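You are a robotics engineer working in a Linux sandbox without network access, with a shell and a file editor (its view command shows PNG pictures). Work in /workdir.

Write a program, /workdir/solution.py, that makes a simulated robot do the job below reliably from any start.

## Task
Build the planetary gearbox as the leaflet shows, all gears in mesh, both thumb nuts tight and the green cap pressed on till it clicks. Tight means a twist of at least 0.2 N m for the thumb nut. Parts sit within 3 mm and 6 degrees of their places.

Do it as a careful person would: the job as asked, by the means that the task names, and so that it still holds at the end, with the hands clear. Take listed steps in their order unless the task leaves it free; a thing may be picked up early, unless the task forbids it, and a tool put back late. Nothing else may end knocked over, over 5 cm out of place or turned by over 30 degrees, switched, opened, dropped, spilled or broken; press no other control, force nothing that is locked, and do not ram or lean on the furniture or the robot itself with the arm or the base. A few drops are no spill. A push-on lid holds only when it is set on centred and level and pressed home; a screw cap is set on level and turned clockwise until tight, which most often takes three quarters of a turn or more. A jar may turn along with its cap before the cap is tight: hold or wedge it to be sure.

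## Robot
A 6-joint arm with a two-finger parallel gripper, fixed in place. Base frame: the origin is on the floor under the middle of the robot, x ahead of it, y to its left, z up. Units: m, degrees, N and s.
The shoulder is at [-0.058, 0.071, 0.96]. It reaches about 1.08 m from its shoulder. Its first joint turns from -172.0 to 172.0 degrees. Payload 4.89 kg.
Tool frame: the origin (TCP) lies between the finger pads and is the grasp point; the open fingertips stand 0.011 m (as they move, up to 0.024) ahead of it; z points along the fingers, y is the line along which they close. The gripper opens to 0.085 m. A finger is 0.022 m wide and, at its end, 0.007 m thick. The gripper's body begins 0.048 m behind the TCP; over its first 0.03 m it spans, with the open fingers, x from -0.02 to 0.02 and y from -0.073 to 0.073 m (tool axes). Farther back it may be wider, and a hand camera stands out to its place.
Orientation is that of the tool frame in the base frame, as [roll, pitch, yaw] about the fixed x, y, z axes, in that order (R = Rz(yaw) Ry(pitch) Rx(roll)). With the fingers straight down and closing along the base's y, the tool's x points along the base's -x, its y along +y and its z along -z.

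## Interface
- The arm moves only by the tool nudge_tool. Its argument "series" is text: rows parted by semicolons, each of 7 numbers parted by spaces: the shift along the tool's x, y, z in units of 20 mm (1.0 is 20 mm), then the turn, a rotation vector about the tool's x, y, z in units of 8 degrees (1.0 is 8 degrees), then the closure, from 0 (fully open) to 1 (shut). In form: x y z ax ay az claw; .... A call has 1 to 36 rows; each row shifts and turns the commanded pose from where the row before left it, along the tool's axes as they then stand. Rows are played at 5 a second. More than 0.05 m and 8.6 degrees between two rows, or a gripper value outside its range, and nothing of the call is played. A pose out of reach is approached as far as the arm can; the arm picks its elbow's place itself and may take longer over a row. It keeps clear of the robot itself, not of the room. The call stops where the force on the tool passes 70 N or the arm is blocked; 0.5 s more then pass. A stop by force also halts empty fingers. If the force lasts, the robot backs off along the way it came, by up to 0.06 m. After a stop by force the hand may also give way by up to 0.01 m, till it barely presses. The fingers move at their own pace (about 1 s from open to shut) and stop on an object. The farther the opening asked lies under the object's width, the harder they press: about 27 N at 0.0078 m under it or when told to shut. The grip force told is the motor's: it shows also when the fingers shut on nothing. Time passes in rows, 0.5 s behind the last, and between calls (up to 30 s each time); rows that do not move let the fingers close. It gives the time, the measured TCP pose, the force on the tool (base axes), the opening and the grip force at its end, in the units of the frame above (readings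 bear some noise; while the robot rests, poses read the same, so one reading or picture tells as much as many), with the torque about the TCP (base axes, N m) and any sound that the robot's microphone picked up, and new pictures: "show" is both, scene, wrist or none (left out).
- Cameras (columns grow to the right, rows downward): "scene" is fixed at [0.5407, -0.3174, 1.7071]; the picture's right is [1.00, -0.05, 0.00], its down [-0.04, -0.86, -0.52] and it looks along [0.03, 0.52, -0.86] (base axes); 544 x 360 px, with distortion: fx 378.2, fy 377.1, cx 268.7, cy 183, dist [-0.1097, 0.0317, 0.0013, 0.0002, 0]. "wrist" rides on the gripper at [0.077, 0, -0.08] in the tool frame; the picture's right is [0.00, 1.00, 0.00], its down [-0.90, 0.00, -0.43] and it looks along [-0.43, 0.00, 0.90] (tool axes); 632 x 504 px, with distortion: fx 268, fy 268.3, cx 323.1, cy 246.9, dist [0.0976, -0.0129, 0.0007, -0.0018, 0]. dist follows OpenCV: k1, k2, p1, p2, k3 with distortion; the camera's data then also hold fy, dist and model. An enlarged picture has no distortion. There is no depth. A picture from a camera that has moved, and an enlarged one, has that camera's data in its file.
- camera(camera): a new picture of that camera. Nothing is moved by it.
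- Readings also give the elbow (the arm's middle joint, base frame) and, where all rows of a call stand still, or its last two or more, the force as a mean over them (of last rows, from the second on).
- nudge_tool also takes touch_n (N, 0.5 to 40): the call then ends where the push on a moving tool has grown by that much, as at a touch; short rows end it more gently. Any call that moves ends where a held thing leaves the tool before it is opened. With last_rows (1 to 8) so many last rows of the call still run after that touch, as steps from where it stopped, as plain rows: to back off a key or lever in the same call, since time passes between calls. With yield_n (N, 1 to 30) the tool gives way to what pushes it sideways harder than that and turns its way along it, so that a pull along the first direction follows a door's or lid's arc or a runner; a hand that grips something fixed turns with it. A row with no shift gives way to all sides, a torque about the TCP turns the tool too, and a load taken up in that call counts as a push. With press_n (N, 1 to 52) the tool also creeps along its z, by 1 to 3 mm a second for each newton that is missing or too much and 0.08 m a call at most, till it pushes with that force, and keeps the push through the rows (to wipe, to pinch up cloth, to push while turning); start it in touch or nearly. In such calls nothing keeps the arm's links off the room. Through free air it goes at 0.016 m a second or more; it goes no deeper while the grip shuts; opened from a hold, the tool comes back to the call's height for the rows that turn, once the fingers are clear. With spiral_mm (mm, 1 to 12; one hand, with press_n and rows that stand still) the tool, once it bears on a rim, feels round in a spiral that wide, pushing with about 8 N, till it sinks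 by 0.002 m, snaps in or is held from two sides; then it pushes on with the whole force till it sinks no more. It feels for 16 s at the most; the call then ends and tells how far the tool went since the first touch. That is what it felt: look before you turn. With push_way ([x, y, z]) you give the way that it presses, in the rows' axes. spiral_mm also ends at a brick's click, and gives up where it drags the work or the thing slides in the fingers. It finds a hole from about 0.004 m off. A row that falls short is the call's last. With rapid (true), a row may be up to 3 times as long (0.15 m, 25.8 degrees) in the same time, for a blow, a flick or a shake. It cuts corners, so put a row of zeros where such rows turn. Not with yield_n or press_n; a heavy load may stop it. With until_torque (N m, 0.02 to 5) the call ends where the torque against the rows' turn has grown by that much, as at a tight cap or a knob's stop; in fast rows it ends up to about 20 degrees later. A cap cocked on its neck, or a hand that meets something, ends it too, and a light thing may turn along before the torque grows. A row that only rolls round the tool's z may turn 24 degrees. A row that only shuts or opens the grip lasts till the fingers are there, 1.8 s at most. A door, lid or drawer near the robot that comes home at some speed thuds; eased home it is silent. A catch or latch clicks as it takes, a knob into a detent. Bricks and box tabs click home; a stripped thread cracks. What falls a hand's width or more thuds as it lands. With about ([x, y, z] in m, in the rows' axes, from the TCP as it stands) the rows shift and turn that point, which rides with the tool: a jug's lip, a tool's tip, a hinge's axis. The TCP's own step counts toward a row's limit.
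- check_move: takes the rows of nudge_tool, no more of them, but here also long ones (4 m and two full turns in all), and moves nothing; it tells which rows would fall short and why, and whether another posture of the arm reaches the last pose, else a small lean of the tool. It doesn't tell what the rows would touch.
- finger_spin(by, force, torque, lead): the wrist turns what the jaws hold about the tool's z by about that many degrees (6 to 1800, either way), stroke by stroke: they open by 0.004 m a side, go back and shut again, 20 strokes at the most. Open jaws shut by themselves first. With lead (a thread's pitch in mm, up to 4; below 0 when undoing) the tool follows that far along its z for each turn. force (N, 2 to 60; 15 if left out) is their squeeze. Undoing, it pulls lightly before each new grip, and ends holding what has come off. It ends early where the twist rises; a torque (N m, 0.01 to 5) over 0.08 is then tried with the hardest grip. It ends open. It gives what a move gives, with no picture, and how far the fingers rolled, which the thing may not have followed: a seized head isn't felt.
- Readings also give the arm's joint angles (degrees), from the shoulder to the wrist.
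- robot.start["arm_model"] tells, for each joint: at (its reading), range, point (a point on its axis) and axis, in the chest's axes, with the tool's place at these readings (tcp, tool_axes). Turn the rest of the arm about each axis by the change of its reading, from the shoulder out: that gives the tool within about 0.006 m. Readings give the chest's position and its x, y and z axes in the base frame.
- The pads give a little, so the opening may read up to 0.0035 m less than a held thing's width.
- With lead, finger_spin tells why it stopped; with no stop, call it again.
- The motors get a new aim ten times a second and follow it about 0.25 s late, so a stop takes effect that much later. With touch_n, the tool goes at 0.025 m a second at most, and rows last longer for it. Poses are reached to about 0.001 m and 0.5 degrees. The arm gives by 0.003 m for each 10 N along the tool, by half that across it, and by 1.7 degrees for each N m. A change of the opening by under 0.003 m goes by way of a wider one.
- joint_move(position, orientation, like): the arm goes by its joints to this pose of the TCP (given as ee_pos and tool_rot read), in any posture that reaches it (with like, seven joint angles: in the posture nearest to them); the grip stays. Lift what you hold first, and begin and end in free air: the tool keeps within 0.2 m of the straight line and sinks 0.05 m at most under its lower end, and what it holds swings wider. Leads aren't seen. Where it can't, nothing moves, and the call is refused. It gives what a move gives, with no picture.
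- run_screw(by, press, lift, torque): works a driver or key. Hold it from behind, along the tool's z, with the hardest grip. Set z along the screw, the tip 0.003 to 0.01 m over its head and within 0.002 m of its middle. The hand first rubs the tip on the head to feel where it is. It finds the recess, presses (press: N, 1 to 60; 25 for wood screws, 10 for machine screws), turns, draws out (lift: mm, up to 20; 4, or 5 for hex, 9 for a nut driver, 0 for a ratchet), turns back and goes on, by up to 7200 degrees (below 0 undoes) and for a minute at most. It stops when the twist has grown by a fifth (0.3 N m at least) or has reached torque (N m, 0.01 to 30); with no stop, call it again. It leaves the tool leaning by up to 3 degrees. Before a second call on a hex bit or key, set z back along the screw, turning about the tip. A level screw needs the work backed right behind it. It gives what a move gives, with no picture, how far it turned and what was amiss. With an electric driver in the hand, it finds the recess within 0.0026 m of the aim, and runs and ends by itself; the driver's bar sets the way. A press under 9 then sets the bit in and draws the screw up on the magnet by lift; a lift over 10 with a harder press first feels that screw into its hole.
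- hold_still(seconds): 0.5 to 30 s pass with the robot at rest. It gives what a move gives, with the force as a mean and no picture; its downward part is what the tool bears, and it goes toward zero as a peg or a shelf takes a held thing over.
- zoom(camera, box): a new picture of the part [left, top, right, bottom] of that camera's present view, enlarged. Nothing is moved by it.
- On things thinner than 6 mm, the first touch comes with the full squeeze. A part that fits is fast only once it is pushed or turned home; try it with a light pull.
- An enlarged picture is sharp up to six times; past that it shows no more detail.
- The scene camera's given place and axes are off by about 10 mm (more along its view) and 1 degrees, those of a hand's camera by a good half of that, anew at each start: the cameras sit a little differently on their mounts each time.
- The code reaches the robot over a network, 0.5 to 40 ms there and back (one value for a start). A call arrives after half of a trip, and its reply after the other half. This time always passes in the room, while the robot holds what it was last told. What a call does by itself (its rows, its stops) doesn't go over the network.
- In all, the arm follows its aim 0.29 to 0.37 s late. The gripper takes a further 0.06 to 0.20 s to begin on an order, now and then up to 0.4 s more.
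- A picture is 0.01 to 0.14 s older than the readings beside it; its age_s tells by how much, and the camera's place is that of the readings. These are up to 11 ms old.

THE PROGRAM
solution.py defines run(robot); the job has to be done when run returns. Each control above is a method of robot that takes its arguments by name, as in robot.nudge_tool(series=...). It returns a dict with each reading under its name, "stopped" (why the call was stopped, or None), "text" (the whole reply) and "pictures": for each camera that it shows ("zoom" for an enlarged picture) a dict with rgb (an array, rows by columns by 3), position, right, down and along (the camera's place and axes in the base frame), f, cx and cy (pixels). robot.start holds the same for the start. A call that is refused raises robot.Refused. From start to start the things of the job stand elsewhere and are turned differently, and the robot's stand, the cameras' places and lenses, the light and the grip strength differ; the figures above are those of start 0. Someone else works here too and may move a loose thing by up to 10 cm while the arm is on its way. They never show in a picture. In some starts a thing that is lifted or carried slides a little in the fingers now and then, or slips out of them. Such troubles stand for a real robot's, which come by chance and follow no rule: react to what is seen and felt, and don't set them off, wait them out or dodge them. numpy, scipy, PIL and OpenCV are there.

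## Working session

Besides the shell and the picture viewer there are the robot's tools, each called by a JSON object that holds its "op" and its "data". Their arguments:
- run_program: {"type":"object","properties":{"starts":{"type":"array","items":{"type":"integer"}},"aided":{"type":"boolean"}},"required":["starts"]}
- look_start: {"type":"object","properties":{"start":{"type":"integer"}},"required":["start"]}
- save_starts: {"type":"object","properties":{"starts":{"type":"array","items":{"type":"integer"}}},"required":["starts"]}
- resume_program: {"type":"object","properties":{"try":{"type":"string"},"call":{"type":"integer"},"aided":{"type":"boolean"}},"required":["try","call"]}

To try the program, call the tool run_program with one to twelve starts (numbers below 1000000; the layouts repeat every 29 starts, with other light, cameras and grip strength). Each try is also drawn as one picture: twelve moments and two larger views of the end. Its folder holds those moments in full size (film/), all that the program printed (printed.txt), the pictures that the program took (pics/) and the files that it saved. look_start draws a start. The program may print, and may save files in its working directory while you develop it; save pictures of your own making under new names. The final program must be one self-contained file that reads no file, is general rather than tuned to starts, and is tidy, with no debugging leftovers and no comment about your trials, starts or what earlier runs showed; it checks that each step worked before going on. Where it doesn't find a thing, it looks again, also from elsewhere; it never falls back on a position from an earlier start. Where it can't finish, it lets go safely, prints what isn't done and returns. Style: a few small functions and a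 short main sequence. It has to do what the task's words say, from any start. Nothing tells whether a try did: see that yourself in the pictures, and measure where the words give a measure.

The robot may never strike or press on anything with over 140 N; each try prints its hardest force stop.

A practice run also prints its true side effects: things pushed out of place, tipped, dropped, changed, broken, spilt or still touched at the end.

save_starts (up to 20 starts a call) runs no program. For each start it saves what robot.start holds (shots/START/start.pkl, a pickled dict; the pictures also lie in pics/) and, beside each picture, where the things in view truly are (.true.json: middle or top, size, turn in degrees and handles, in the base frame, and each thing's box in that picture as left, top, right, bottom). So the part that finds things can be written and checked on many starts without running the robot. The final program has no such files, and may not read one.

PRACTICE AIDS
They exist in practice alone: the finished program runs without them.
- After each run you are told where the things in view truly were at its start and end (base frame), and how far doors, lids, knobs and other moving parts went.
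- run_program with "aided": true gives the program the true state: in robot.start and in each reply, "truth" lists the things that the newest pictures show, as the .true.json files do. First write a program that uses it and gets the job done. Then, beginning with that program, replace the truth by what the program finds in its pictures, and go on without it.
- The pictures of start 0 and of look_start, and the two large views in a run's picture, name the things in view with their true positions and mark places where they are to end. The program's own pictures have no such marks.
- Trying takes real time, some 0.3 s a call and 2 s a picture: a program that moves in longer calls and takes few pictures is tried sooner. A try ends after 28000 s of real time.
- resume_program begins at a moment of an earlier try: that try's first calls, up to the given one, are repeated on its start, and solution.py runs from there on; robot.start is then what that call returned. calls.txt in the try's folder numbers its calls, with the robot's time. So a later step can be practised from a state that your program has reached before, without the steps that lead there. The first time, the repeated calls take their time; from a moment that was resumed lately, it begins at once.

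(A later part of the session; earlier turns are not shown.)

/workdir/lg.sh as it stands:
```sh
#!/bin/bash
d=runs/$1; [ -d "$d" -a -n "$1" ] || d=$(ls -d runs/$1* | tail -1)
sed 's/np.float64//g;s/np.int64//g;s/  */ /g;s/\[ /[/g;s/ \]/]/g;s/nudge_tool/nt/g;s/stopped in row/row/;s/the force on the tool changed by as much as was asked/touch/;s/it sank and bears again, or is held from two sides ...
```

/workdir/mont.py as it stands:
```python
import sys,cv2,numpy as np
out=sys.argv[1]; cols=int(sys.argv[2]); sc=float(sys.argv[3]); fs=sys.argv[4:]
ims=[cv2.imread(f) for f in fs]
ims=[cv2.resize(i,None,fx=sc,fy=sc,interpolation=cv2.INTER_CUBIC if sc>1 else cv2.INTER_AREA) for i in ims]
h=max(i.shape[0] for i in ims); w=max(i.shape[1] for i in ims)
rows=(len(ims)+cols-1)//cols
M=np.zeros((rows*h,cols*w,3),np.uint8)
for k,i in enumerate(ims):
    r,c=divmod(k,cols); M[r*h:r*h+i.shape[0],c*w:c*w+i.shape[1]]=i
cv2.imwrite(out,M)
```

```bash
cd /workdir && ls runs/030_start28/o0{3,4}*; ./lg.sh 030_start28 | sed -n '/=== step 16/,$p' | head -30 | cut -c1-220; python3 mont.py v/m.png 3 0.8 runs/030_start28/o0307* runs/030_start28/o0350* runs/030_start28/o0371* runs/030_start28/o0372* runs/030_start28/o0406* runs/030_start28/o0449*
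```

```text
runs/030_start28/o0304_seen_ring.jpg
runs/030_start28/o0307_seen_ring.jpg
runs/030_start28/o0308_seen_carrier.jpg
runs/030_start28/o0311_loc_planet.jpg
runs/030_start28/o0318_hold_planet.jpg
runs/030_start28/o0328_seen_planet.jpg
runs/030_start28/o0329_seen_carrier.jpg
runs/030_start28/o0332_loc_planet.jpg
runs/030_start28/o0339_hold_planet.jpg
runs/030_start28/o0349_seen_planet.jpg
runs/030_start28/o0350_seen_carrier.jpg
runs/030_start28/o0353_loc_planet.jpg
runs/030_start28/o0360_hold_planet.jpg
runs/030_start28/o0371_seen_planet.jpg
runs/030_start28/o0372_seen_carrier.jpg
runs/030_start28/o0375_loc_sun.jpg
runs/030_start28/o0382_hold_sun.jpg
runs/030_start28/o0391_hold_sun.jpg
runs/030_start28/o0406_loc_sun.jpg
runs/030_start28/o0422_loc_sun.jpg
runs/030_start28/o0439_hold_sun.jpg
runs/030_start28/o0449_seen_sun.jpg
runs/030_start28/o0452_loc_nut.jpg
runs/030_start28/o0459_hold_nut.jpg
runs/030_start28/o0464_hold_nut.jpg
runs/030_start28/o0470_hold_nut.jpg
runs/030_start28/o0475_hold_nut.jpg
runs/030_start28/o0481_hold_nut.jpg
runs/030_start28/o0486_hold_nut.jpg
runs/030_start28/o0496_loc_nut.jpg
[825.1 c450] === step 16 ('nut', 0, 63) real 1772.54 cpu 194.08
[827.8 c452] examine nut [486.38 134.37 749.43] 0:0.82/76 174:0.58/31 31:0.54/19 89:0.31/-32
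[827.8 c452] grips 10 [8. 13. 10. 18. 14. 18. 19. 16. 22. 15.]
[831.9 c454] second look [0.03 0.13 0.48 0. 0. -0.25] 0.74 grip [0. 0. 4.5 0. 0. 165.] tilt 0.0 z 0.44
[836.6 c457] gripped 24.0 17.0 [0.7, 0.1, 0.4] err [-0.59 0.05 0.13 -0.2 0.1 -0.16]
[842.9 c459] hold [-0.38 -0.37 -0.] [0.01 -0.01 -21.66] 0.74 24.0
[842.9 c460] base there 0.43
[842.9 c461] ! nt row 9: touch None [-0.2, -0.5, -0.1]
[846.1 c461] entry err [0.24 -0.33 8.64 -0.1 -0.1 0.31] [-0.2, -0.5, -0.1] roll 124.37
[847.4 c463] ! nt row 3: touch None [0.0, -0.2, -0.2]
[848.4 c463] lowered [0.31 -0.3 17.44 -0.1 -0.1 -0.19] [0.0, -0.2, -0.2] 24.0
[848.4 c464] hold [0. 0.09 0.] [0.01 -0.01 0.75] 0.83 24.0
[850.0 c466] drawing 12.4 0.83 0.6 [0.7, -0.8, -1.7]
[851.4 c468] drawing 23.4 1.25 0.61 [0.1, 0.1, -0.4]
[853.5 c470] hold [-0.03 -0.03 -0.] [-0. 0. -0.87] 0.8 24.0
[853.5 c471] base there 0.35
[853.5 c472] ! nt row 8: touch None [-0.5, -0.2, 0.2]
[856.6 c472] entry err [0.33 -1.42 8.73 0.2 0.3 -0.32] [-0.5, -0.2, 0.2] roll 124.5
[857.6 c474] ! nt row 3: touch None [-0.5, 0.6, -0.5]
[858.6 c474] lowered [0.14 -1.08 17.63 -0.1 -0.1 0.18] [-0.5, 0.6, -0.5] 24.0
[858.6 c475] hold [-0.12 0.02 0.] [-0.01 0.01 0.08] 0.81 24.0
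[860.2 c477] drawing 10.9 0.88 0.59 [1.0, 0.0, -0.1]
[861.6 c479] drawing 23.6 1.2 0.61 [-0.4, -0.5, -0.1]
[863.8 c481] hold [-0. -0.03 -0.] [0.01 -0.01 -0.03] 0.77 24.0
[863.8 c482] base there 0.4
[863.8 c483] ! nt row 8: touch None [-0.1, -0.9, 1.3]
[866.9 c483] entry err [-1.15 0.43 8.54 -0.1 -0.1 0.23] [-0.1, -0.9, 1.3] roll 124.46
[867.9 c485] ! nt row 3: touch None [-1.7, 1.0, 0.2]
[869.0 c485] lowered [-0.96 0.62 17.34 -0. -0. 0.13] [-1.7, 1.0, 0.2] 24.0
[869.0 c486] hold [-0.03 0.03 0.] [-0. -0. -0.03] 0.8 24.0
```

View /workdir/v/m.png

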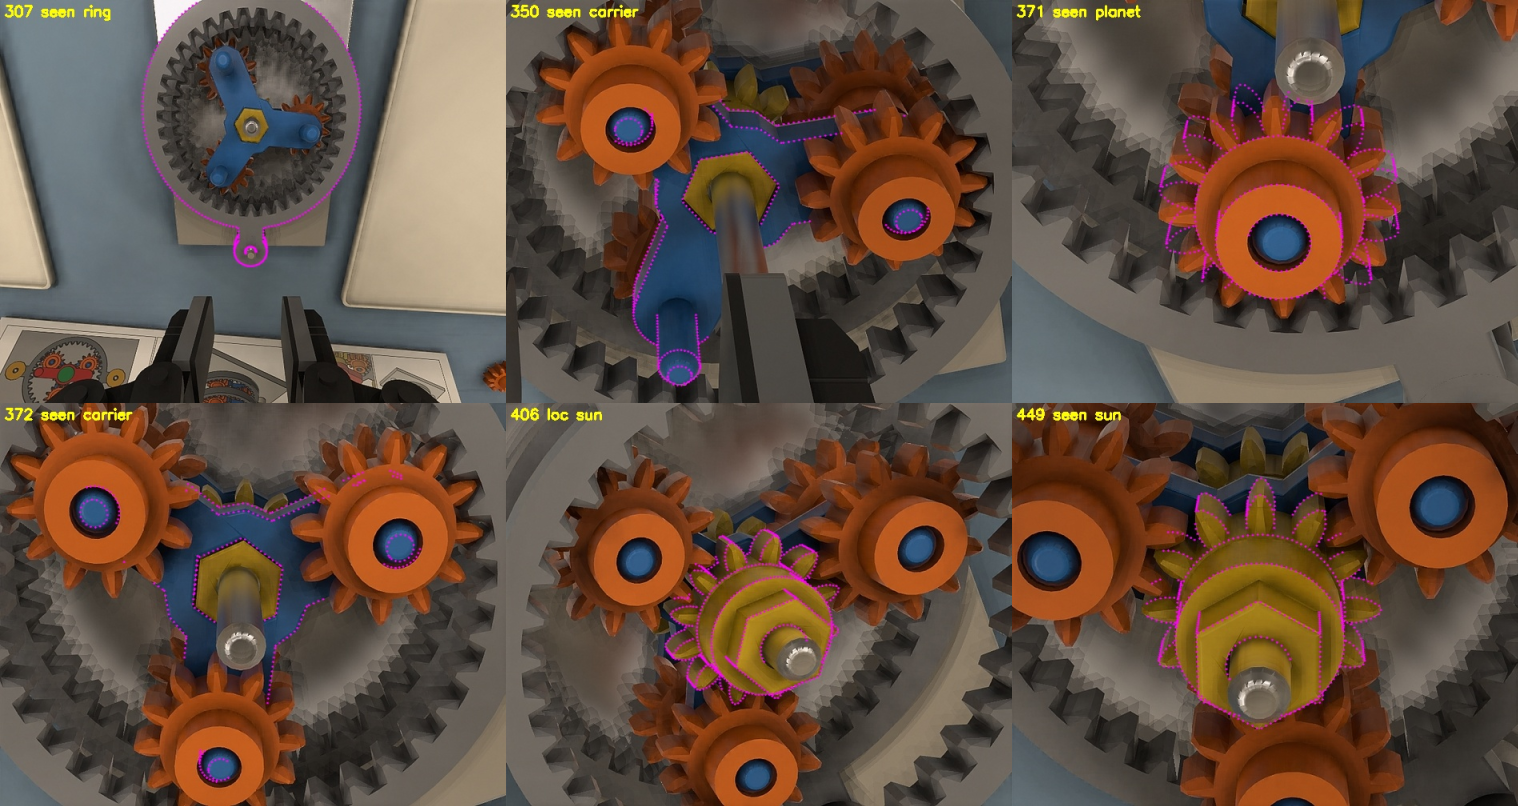

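```bash
cd /workdir && python3 x/stats.py 030 027 | cut -c1-190 | grep -v "start28" | grep -E "lowered|pressed|TROUBLE|exam|seen (planet|sun|carrier|crank)" | grep -v "ring.* pressed" | head -70; for s in 21 24 25 43; do ./lg.sh 030_start$s | grep -B6 -A3 "TROUBLE.*anew" | cut -c1-200; done
```

```text
carrier16        exam 0.66/0.74  2nd 0.55/0.72  hold 0.65/0.69  there 0.55/0.67  base 0.64/0.77  seen 0.72/0.77
short spacer12   exam 0.80/0.95  2nd 0.76/0.95  hold 0.85/0.91  there 0.24/0.55  base 0.53/0.75  seen 0.81/0.96
ring23           exam 0.79/0.83  2nd 0.01/0.76  hold 0.85/0.91  there 0.39/0.70  base 0.66/0.73  seen 0.27/0.84  carr 0.71/0.76
planet24         exam 0.74/0.84  2nd 0.01/0.84  hold 0.78/0.85  there 0.37/0.61  base 0.54/0.70  seen 0.79/0.84  carr 0.59/0.71
sun24            exam 0.74/0.80  2nd 0.01/0.86  hold 0.79/0.85  there 0.36/0.64  base 0.64/0.69  carr 0.76/0.81
carrier45        exam 0.61/0.71  2nd 0.01/0.71  hold 0.66/0.71  there 0.41/0.63  base 0.66/0.71  seen 0.73/0.77
long spacer34    exam 0.36/0.85  2nd 0.75/0.88  hold 0.90/0.94  there 0.24/0.52  base 0.57/0.73  seen 0.71/0.82
ring52           exam 0.77/0.84  2nd 0.22/0.77  hold 0.85/0.91  there 0.45/0.65  base 0.74/0.77  seen 0.72/0.80  carr 0.70/0.72
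planet53         exam 0.74/0.82  2nd 0.74/0.82  hold 0.79/0.85  there 0.37/0.65  base 0.64/0.75  seen 0.48/0.86  carr 0.50/0.70
sun53            exam 0.70/0.80  2nd 0.78/0.85  hold 0.79/0.85  there 0.52/0.65  base 0.60/0.74  carr 0.77/0.84
nut63            exam 0.53/0.79  2nd 0.59/0.72  hold 0.68/0.83  there 0.22/0.55  base 0.56/0.76  carr 0.68/0.77
crank74          exam 0.64/0.79  2nd 0.55/0.73  hold 0.62/0.67  there 0.48/0.68  base 0.66/0.75  seen 0.66/0.74
cap83            exam 0.71/0.92  2nd 0.76/0.89  hold 0.85/0.89  there 0.53/0.73  base 0.79/0.85  carr 0.92/0.93
start0 c108 ring23 TROUBLE the ring is no longer where it was
start0 c332 planet53 lowered [-0.13 -0.38 1.54 -0.2 0.1 -0.12] [0.8, 0.2, 1.0] 16.9
start0 c333 planet53 pressed [ 0.24 0.05 -1.66 -0.2 0.2 -0.02] [0.9, 0.6, 2.1] [0.05, 0.03, -0.03] 16.9
start0 c347 planet53 TROUBLE the planet has to be taken hold of anew
start0 c369 planet53 seen planet [-0.44 0.52 -0.7 -0.01 -0.03 -4.32] 0.85
start10 c144 planet24 lowered [-1.14 -0.16 8.08 -0.1 -0.1 -0.25] [0.4, -1.6, -0.5] 16.4
start10 c145 planet24 pressed [-0.67 0.96 -0.72 0.3 0.2 0.15] [-2.0, -2.1, 1.4] [-0.06, 0.03, -0.01] 16.7
start10 c150 planet24 seen planet [ 0.83 -0.48 -0.91 -0.07 0.02 -4.95] 0.86
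start10 c264 long spacer34 pressed [ 0.56 0.1 28.72 0.2 -0.3 0.06] [-0.5, -0.3, 0.1] [0.0, 0.03, 0.03] 18.0
start10 c352 planet53 seen carrier [-0. 1.03 2.29 1.43 -0.05 0.31] 0.51
start10 c469 cap83 TROUBLE the cap has to be taken hold of anew
start14 c214 carrier45 TROUBLE the carrier has to be taken hold of anew
start14 c224 carrier45 TROUBLE the carrier is no longer where it was
start14 c466 crank74 TROUBLE stopped in row 8: the held thing left the tool; the commanded pose is now the measured one
start16 c453 crank74 lowered [-0.13 -0.16 6.02 -0.1 -0.1 0.14] [-1.2, -1.4, 4.9] 18.1
start16 c454 crank74 pressed [-0.14 -0.23 -1.18 -0. -0.3 -0.16] [-1.8, -1.7, 2.7] [-0.02, 0.05, 0.03] 18.1
start18 c190 planet24 seen carrier [-0.8 0.54 -2.72 -0.21 0.2 0.3 ] 0.74
start18 c376 nut63 TROUBLE stopped in row 9: the held thing left the tool; the commanded pose is now the measured one
start18 c426 nut63 TROUBLE the nut has to be taken hold of anew
start19 c55 carrier16 TROUBLE the fingers did not get hold of the carrier
start19 c63 carrier16 TROUBLE the fingers did not get hold of the carrier
start19 c180 planet24 lowered [-1.18 0.12 17. 0.2 -0.1 0.06] [0.9, -0.6, 0.4] 16.6
start19 c252 carrier45 TROUBLE the carrier has to be taken hold of anew
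start3 c98 short spacer12 pressed [ 0.53 0.96 50.22 -0.2 -0.3 -0.03] [-0.4, -0.3, 0.5] [0.01, -0.02, 0.02] 18.0
start3 c414 planet53 TROUBLE the planet has to be taken hold of anew
start3 c428 planet53 TROUBLE the planet has to be taken hold of anew
start3 c442 planet53 TROUBLE the planet has to be taken hold of anew
start3 c456 planet53 TROUBLE the planet has to be taken hold of anew
start3 c470 planet53 TROUBLE the planet has to be taken hold of anew
start3 c484 planet53 TROUBLE the planet has to be taken hold of anew
start3 c498 planet53 TROUBLE the planet has to be taken hold of anew
start3 c512 planet53 TROUBLE the planet has to be taken hold of anew
start3 c526 planet53 TROUBLE the planet has to be taken hold of anew
start3 c540 planet53 TROUBLE the planet has to be taken hold of anew
start4 c589 long spacer34 TROUBLE the long spacer has to be taken hold of anew
start4 c606 long spacer34 pressed [-0.61 0.63 28.77 -0.2 0.3 -0.02] [-0.9, -0.6, 1.1] [0.03, -0.02, -0.04] 16.9
start7 c186 planet24 TROUBLE the planet is no longer where it was
start7 c226 sun24 lowered [-2.09 0.12 20.2 0.2 -0. -0.02] [-1.0, 0.0, -0.6] 16.2
start7 c243 sun24 lowered [-3.54 -0.08 34.65 -0.29 0.1 -0.1 ] [0.3, -1.2, -0.1] 16.2
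start7 c271 carrier45 TROUBLE the carrier has to be taken hold of anew
start7 c516 crank74 lowered [-0.09 -0.02 7.26 -0.1 0.1 0.13] [0.3, 0.4, 0.6] 18.0
start7 c517 crank74 pressed [ 0.14 0.62 -0.84 -0.1 -0.3 -0.27] [-2.0, -1.4, 4.3] [-0.09, 0.02, -0.02] 18.0
start21 c220 carrier45 TROUBLE the carrier has to be taken hold of anew
start23 c111 ring23 TROUBLE the ring is no longer where it was
start23 c373 planet53 seen carrier [-0.43 0.89 2.33 1.34 0.84 -0.6 ] 0.5
start24 c101 short spacer12 pressed [ 0.14 0.9 50.64 -0.1 -0.4 -0.08] [0.5, -0.2, 0.5] [0.02, 0.0, 0.04] 16.7
start24 c330 planet53 TROUBLE the planet has to be taken hold of anew
start25 c207 sun24 lowered [-0.52 0.24 43.59 0. 0. 0.01] [-3.0, -0.4, -0.2] 15.8
start25 c208 sun24 pressed [-0.62 0.11 31.09 0.1 -0.3 -0.39] [-4.3, -4.0, 1.6] [-0.08, 0.1, -0.02] 15.8
start25 c209 sun24 pressed [-0.44 0.16 20.59 0. -0.1 0.01] [-3.8, -2.6, 1.1] [-0.1, 0.08, 0.02] 15.8
start25 c210 sun24 pressed [-0.48 -0.27 8.99 0.2 -0.3 -0.09] [-4.5, -3.2, 2.2] [-0.06, 0.08, -0.01] 15.8
start25 c285 long spacer34 TROUBLE the long spacer has to be taken hold of anew
start25 c313 ring52 TROUBLE the ring is no longer where it was
start26 c164 planet24 TROUBLE stopped in row 7: the held thing left the tool; the commanded pose is now the measured one
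start27 c459 crank74 TROUBLE the fingers did not get hold of the crank
start32 c185 planet24 TROUBLE stopped in row 8: the held thing left the tool; the commanded pose is now the measured one
start32 c205 planet24 lowered [-0.07 0.01 16.34 0. 0. -0.19] [-0.9, 0.1, 0.9] 15.8
[373.2 c212] seen sun [-0.13 0.12 -0.86 0.03 0.11 -0.02] 0.76
[374.7 c213] === step 8 ('carrier', 0, 45) real 567.99 cpu 64.38
[378.9 c215] examine carrier [1065.7 -18.48 756.35] 0:0.70/183 179:0.29/-86 105:0.18/-107 90:0.16/-169
[378.9 c215] grips 6 [207. 225. 228. 242. 245. 268.]
[385.7 c217] second look [-0.14 -0.11 0.18 0. 0. 0.04] 0.62 grip [-17.39 -10.04 6.88 6.28 -23.45 29.56] tilt 24.0 z -0.21
[391.5 c220] gripped 17.9 14.8 [-0.1, -0.1, -0.8] err [-0.01 -0.15 -0.34 -0.13 0.1 -0.07]
[391.5 c220] TROUBLE the carrier has to be taken hold of anew
[398.4 c222] ! nt row 10: touch None [0.3, 0.3, -0.3]
[401.0 c222] set down [480.34 400.68 746.83 -31.08 -8.42 -146.86] short 3.86 tilt 0.09
[406.1 c226] examine carrier [463. 390.87 756.35] 0:0.69/155 90:0.21/-117 105:0.16/-191
[576.3 c322] seen carrier [0.05 0.84 -0.16 0.27 -0.34 0.22] 0.73
[578.4 c323] === step 13 ('planet', 210, 53) real 868.74 cpu 75.97
[582.5 c325] examine planet [1085.25 23.27 752.18] 0:0.82/218 180:0.64/107 94:0.25/-81 125:0.19/-148
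[582.5 c325] grips 29 [202. 146. 147. 147. 151. 154. 158. 159. 166. 166. 166. 167. 169. 170.]
[585.9 c327] second look [0.45 -0.19 -0.75 0. 0. -0.03] 0.76 grip [3.65 -2.11 16.9 -39. 10.45 145.55] tilt 30.0 z -0.43
[591.2 c330] gripped 16.6 13.4 [0.5, 0.2, -0.2] err [-0.06 -0.08 0.24 -0.05 0.1 0.08]
[591.2 c330] TROUBLE the planet has to be taken hold of anew
[595.1 c332] ! nt row 12: touch None [0.2, 0.4, 0.2]
[598.0 c332] set down [859.62 -126.32 757.16 -42.06 6.85 156.44] short 3.75 tilt 0.0
[603.1 c336] examine planet [855.52 -124.83 752.18] 0:0.80/183 175:0.66/93 93:0.23/-85 129:0.20/-137
[492.7 c277] seen long spacer [-0.42 -0.19 -0.41 0.27 0.27 0.] 0.82
[493.9 c278] === step 10 ('long spacer', 180, 34) real 798.27 cpu 74.57
[498.0 c280] examine long spacer [993.22 291.78 750.94] 0:0.89/86 91:0.44/-1
[498.0 c280] grips 186 [109. 109. 114. 113. 130. 135. 119. 121. 117. 116. 122. 118. 127. 120.]
[501.4 c282] second look [-0.26 -0.07 0.51 0. 0. -0.02] 0.85 grip [1.08 -0. 5.17 -28.16 0. 177.78] tilt 18.0 z 0.27
[507.0 c285] gripped 17.4 17.3 [0.4, 0.3, 0.1] err [-0.45 -0.13 0.55 0. -0.2 0.31]
[507.0 c285] TROUBLE the long spacer has to be taken hold of anew
[511.1 c287] ! nt row 10: touch None [0.1, -0.1, -0.2]
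[513.5 c287] set down [709.51 231.8 745.79 26.56 1.96 -169.58] short 4.29 tilt 0.1
[518.3 c291] examine long spacer [708.6 233.15 750.94] 0:0.84/59 90:0.38/-8
[374.5 c211] seen sun [-0.04 0.29 -0.5 -0.11 -0.06 -0.29] 0.84
[376.0 c212] === step 8 ('carrier', 0, 45) real 557.11 cpu 60.73
[379.7 c214] examine carrier [1027.34 -75.19 756.28] 0:0.72/192 178:0.27/-92 108:0.21/-149 90:0.18/-182
[379.7 c214] grips 18 [176. 204. 199. 204. 216. 220. 214. 227. 235. 229. 235. 236. 243. 248.]
[385.8 c216] second look [0.16 -0.25 -0.4 0. 0. 0.05] 0.68 grip [-20.55 -11.87 4.81 4.71 -17.59 29.75] tilt 18.0 z 4.19
[391.9 c219] gripped 18.0 12.5 [0.8, -0.4, 0.5] err [0.51 -0.18 -0.21 -0.05 -0.1 0.16]
[391.9 c219] TROUBLE the carrier has to be taken hold of anew
[399.9 c221] set down [629.45 -127.09 744.95 24.29 -5.57 152.48] short -0.05 tilt 0.1
[404.7 c225] examine carrier [608.9 -117.15 756.28] 0:0.61/100 176:0.47/11 91:0.16/-149 106:0.15/-194
[408.1 c227] twice 1:0.57 172:0.42 93:0.14 107:0.13
```

```bash
cd /workdir && ./lg.sh 027_start7 | sed -n '/=== step 7 /,/=== step 8/p' | cut -c1-170; ./lg.sh 030_start25 | sed -n '/=== step 7 /,/=== step 8/p' | cut -c1-170;  ./lg.sh 030_start27 | sed -n '/=== step 18 /,/=== step 19/p' | cut -c1-170
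```

```text
[388.5 c213] === step 7 ('sun', 0, 24) real 686.76 cpu 101.07
[392.8 c215] examine sun [983.22 36. 756.32] 0:0.81/249 179:0.25/-117 111:0.21/-148 112:0.21/-150
[392.8 c215] grips 1 [14.]
[396.1 c217] second look [-0.23 -0.16 0.28 0. 0. -0.02] 0.86 grip [0.32 -0.18 22.52 -7.85 2.1 149.82] tilt 6.0 z 0.89
[400.9 c220] gripped 16.2 25.8 [0.8, -0.1, 0.5] err [-0.23 -0.08 0.29 0.23 0.1 -0.25]
[405.7 c222] hold [-0.2 -0.05 -0.8] [-0.06 0.59 -0.21] 0.85 16.2
[405.7 c223] base there 0.64
[408.5 c225] entry err [0.17 -0.49 -0.17 0.2 -0. -0.02] [0.8, -0.9, 0.5] roll -7.82
[408.5 c226] ! nt row 18: touch None [-1.0, 0.0, -0.6]
[412.6 c226] lowered [-2.09 0.12 20.2 0.2 -0. -0.02] [-1.0, 0.0, -0.6] 16.2
[412.6 c227] hold [0.2 0.07 0.13] [-0.08 0.62 0.02] 0.84 16.2
[414.2 c229] drawing 10.9 0.84 0.71 [-2.6, 2.3, -2.3]
[415.5 c231] drawing 23.8 0.48 0.74 [0.0, 1.1, 0.7]
[416.8 c233] drawing 35.8 0.54 0.74 [-1.2, -2.7, -1.1]
[418.1 c235] drawing 48.3 0.6 0.78 [0.1, 0.0, -0.1]
[419.4 c237] drawing 59.9 0.41 0.74 [0.7, 0.3, 0.3]
[421.4 c239] hold [0.12 0.09 -0.08] [0.04 0.7 0.] 0.85 16.2
[421.4 c240] base there 0.61
[424.4 c242] entry err [0.1 0.21 0.54 -0.29 0.1 -0.1] [-0.4, -0.2, 0.0] roll -7.84
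[424.4 c243] ! nt row 15: touch None [0.3, -1.2, -0.1]
[427.8 c243] lowered [-3.54 -0.08 34.65 -0.29 0.1 -0.1] [0.3, -1.2, -0.1] 16.2
[427.8 c244] hold [0.1 0.08 0.01] [-0.01 0.56 0.01] 0.86 16.2
[429.4 c246] drawing 10.8 0.72 0.75 [0.6, 0.0, 0.0]
[430.7 c248] drawing 21.99 0.6 0.75 [-3.2, -1.6, -1.3]
[431.9 c250] drawing 34.3 0.69 0.76 [0.1, -0.5, 0.9]
[433.2 c252] drawing 45.0 0.54 0.77 [0.0, 0.1, -0.5]
[435.2 c254] hold [0.21 0.07 0.01] [0.1 0.75 -0.01] 0.85 16.2
[435.2 c255] base there 0.58
[438.2 c257] entry err [-0.22 0.21 -0.32 0.2 -0. -0.01] [-0.1, -0.5, 0.4] roll -7.84
[444.9 c258] lowered [0.1 0.15 0.21 0.2 -0.2 -0.] [-3.2, -0.1, 1.5] 16.2
[449.2 c262] base [0.02 0.14 0. 0. 0. 0.04] 0.74
[449.2 c263] seen sun [-0.17 -0.23 -0.52 -0.01 -0.05 -0.] 0.81
[450.7 c264] === step 8 ('carrier', 0, 45) real 795.85 cpu 107.85
[341.5 c193] === step 7 ('sun', 0, 24) real 511.04 cpu 57.23
[344.2 c195] examine sun [451.98 517.06 756.34] 0:0.78/191 180:0.33/-55 113:0.21/-143 114:0.21/-147
[344.2 c195] grips 1 [1.]
[348.3 c197] second look [-0.12 0.06 0.17 0. 0. -0.] 0.84 grip [0. 0. 22.5 -0. -0. -150.] tilt 0.0 z 3.76
[353.7 c200] gripped 15.8 21.5 [-0.2, 0.2, 0.4] err [-0.11 -0.7 0.19 0.2 0.1 -0.04]
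[356.9 c202] hold [0.19 0.04 0.33] [-0.65 0.13 0.13] 0.85 15.8
[356.9 c203] base there 0.61
[359.8 c205] entry err [-0.47 0.28 -0.31 -0. 0.2 0.] [0.6, 0.3, 0.6] roll -9.5
[361.1 c207] ! nt row 12: touch None [-3.0, -0.4, -0.2]
[364.1 c207] lowered [-0.52 0.24 43.59 0. 0. 0.01] [-3.0, -0.4, -0.2] 15.8
[369.8 c208] pressed [-0.62 0.11 31.09 0.1 -0.3 -0.39] [-4.3, -4.0, 1.6] [-0.08, 0.1, -0.02] 15.8
[375.5 c209] pressed [-0.44 0.16 20.59 0. -0.1 0.01] [-3.8, -2.6, 1.1] [-0.1, 0.08, 0.02] 15.8
[381.2 c210] pressed [-0.48 -0.27 8.99 0.2 -0.3 -0.09] [-4.5, -3.2, 2.2] [-0.06, 0.08, -0.01] 15.8
[381.2 c211] hold [0.26 0.18 0.21] [-0.77 0.09 -0.12] 0.84 15.8
[382.7 c213] drawing 11.5 0.82 0.71 [-4.0, 0.2, -1.3]
[384.0 c215] drawing 22.4 0.53 0.72 [-2.2, -2.0, -1.7]
[385.3 c217] drawing 34.0 0.66 0.75 [-2.8, -0.1, -0.9]
[386.6 c219] drawing 45.7 0.72 0.74 [-4.8, -1.0, -2.4]
[388.0 c221] drawing 59.5 0.82 0.74 [-0.1, 1.0, 1.0]
[389.3 c223] drawing 70.1 0.83 0.74 [0.2, 1.0, 0.7]
[391.3 c225] hold [-0.01 0.1 -0.22] [-0.65 0.18 0.13] 0.85 15.8
[391.3 c226] base there 0.57
[394.2 c228] entry err [-0.09 0.08 0.27 -0.3 -0. -0.18] [-0.5, 0.2, 0.0] roll -9.51
[402.0 c230] lowered [0.24 -0.01 0.17 -0.3 -0.1 -0.18] [-0.1, -0.2, -0.7] 15.8
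[406.2 c234] base [0.12 -0.24 0. 0. 0. 0.11] 0.68
[406.2 c235] seen sun [-0.3 -0.32 -0.83 -0.15 0.18 0.35] 0.78
[407.6 c236] === step 8 ('carrier', 0, 45) real 654.14 cpu 63.27
[861.9 c451] === step 18 ('crank', 0, 74) real 1789.15 cpu 101.53
[866.5 c453] examine crank [225.53 393.74 756.56] 0:0.74/126 126:0.26/-80 87:0.21/-96 127:0.19/-113
[866.5 c453] grips 27 [62. 70. 92. 100. 82. 82. 83. 104. 90. 112. 112. 113. 113. 92.]
[874.0 c455] second look [0.07 0.07 -0.27 0. 0. 0.07] 0.73 grip [-23. 0. 1.5 0. 0. 0.] tilt 0.0 z 4.18
[875.0 c457] ! nt row 11: touch None [-0.1, -0.8, 0.2]
[877.8 c457] gripped 28.4 0.0 [-0.1, -0.8, 0.2] err [-0.43 0.22 3.96 0. 0.1 -0.12]
[880.3 c459] TROUBLE the fingers did not get hold of the crank
[885.6 c461] examine crank [225.56 393.79 756.56] 0:0.73/124 127:0.26/-81 87:0.22/-92 129:0.20/-106
[885.6 c461] grips 1 [77.]
[890.3 c463] second look [0.02 -0.09 0.22 0. 0. 0.05] 0.76 grip [37.5 0. 12. 0. 0. 180.] tilt 0.0 z 4.76
[895.1 c466] gripped 12.0 12.4 [-0.4, 0.6, 0.6] err [0.07 0.3 0.48 0.1 0. 0.2]
[899.5 c468] hold [-1.61 -0.3 -2.86] [-0.22 -5.57 -0.26] 0.73 12.0
[899.5 c469] base there 0.54
[902.9 c471] entry err [-0.27 0.3 -0.02 0.16 0.07 0.06] [0.5, -0.3, -0.2] roll 11.85
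[906.4 c473] lowered [0. -0.93 -0.65 0.16 0.07 0.06] [0.0, -0.6, -0.9] 12.0
[910.3 c477] base [-0.1 -0.43 0. 0. 0. 0.09] 0.73
[910.3 c478] seen crank [-0.25 0.54 -0.1 0.11 0.66 0.14] 0.78
[911.9 c479] === step 19 ('cap', 0, 83) real 1853.11 cpu 106.92
```

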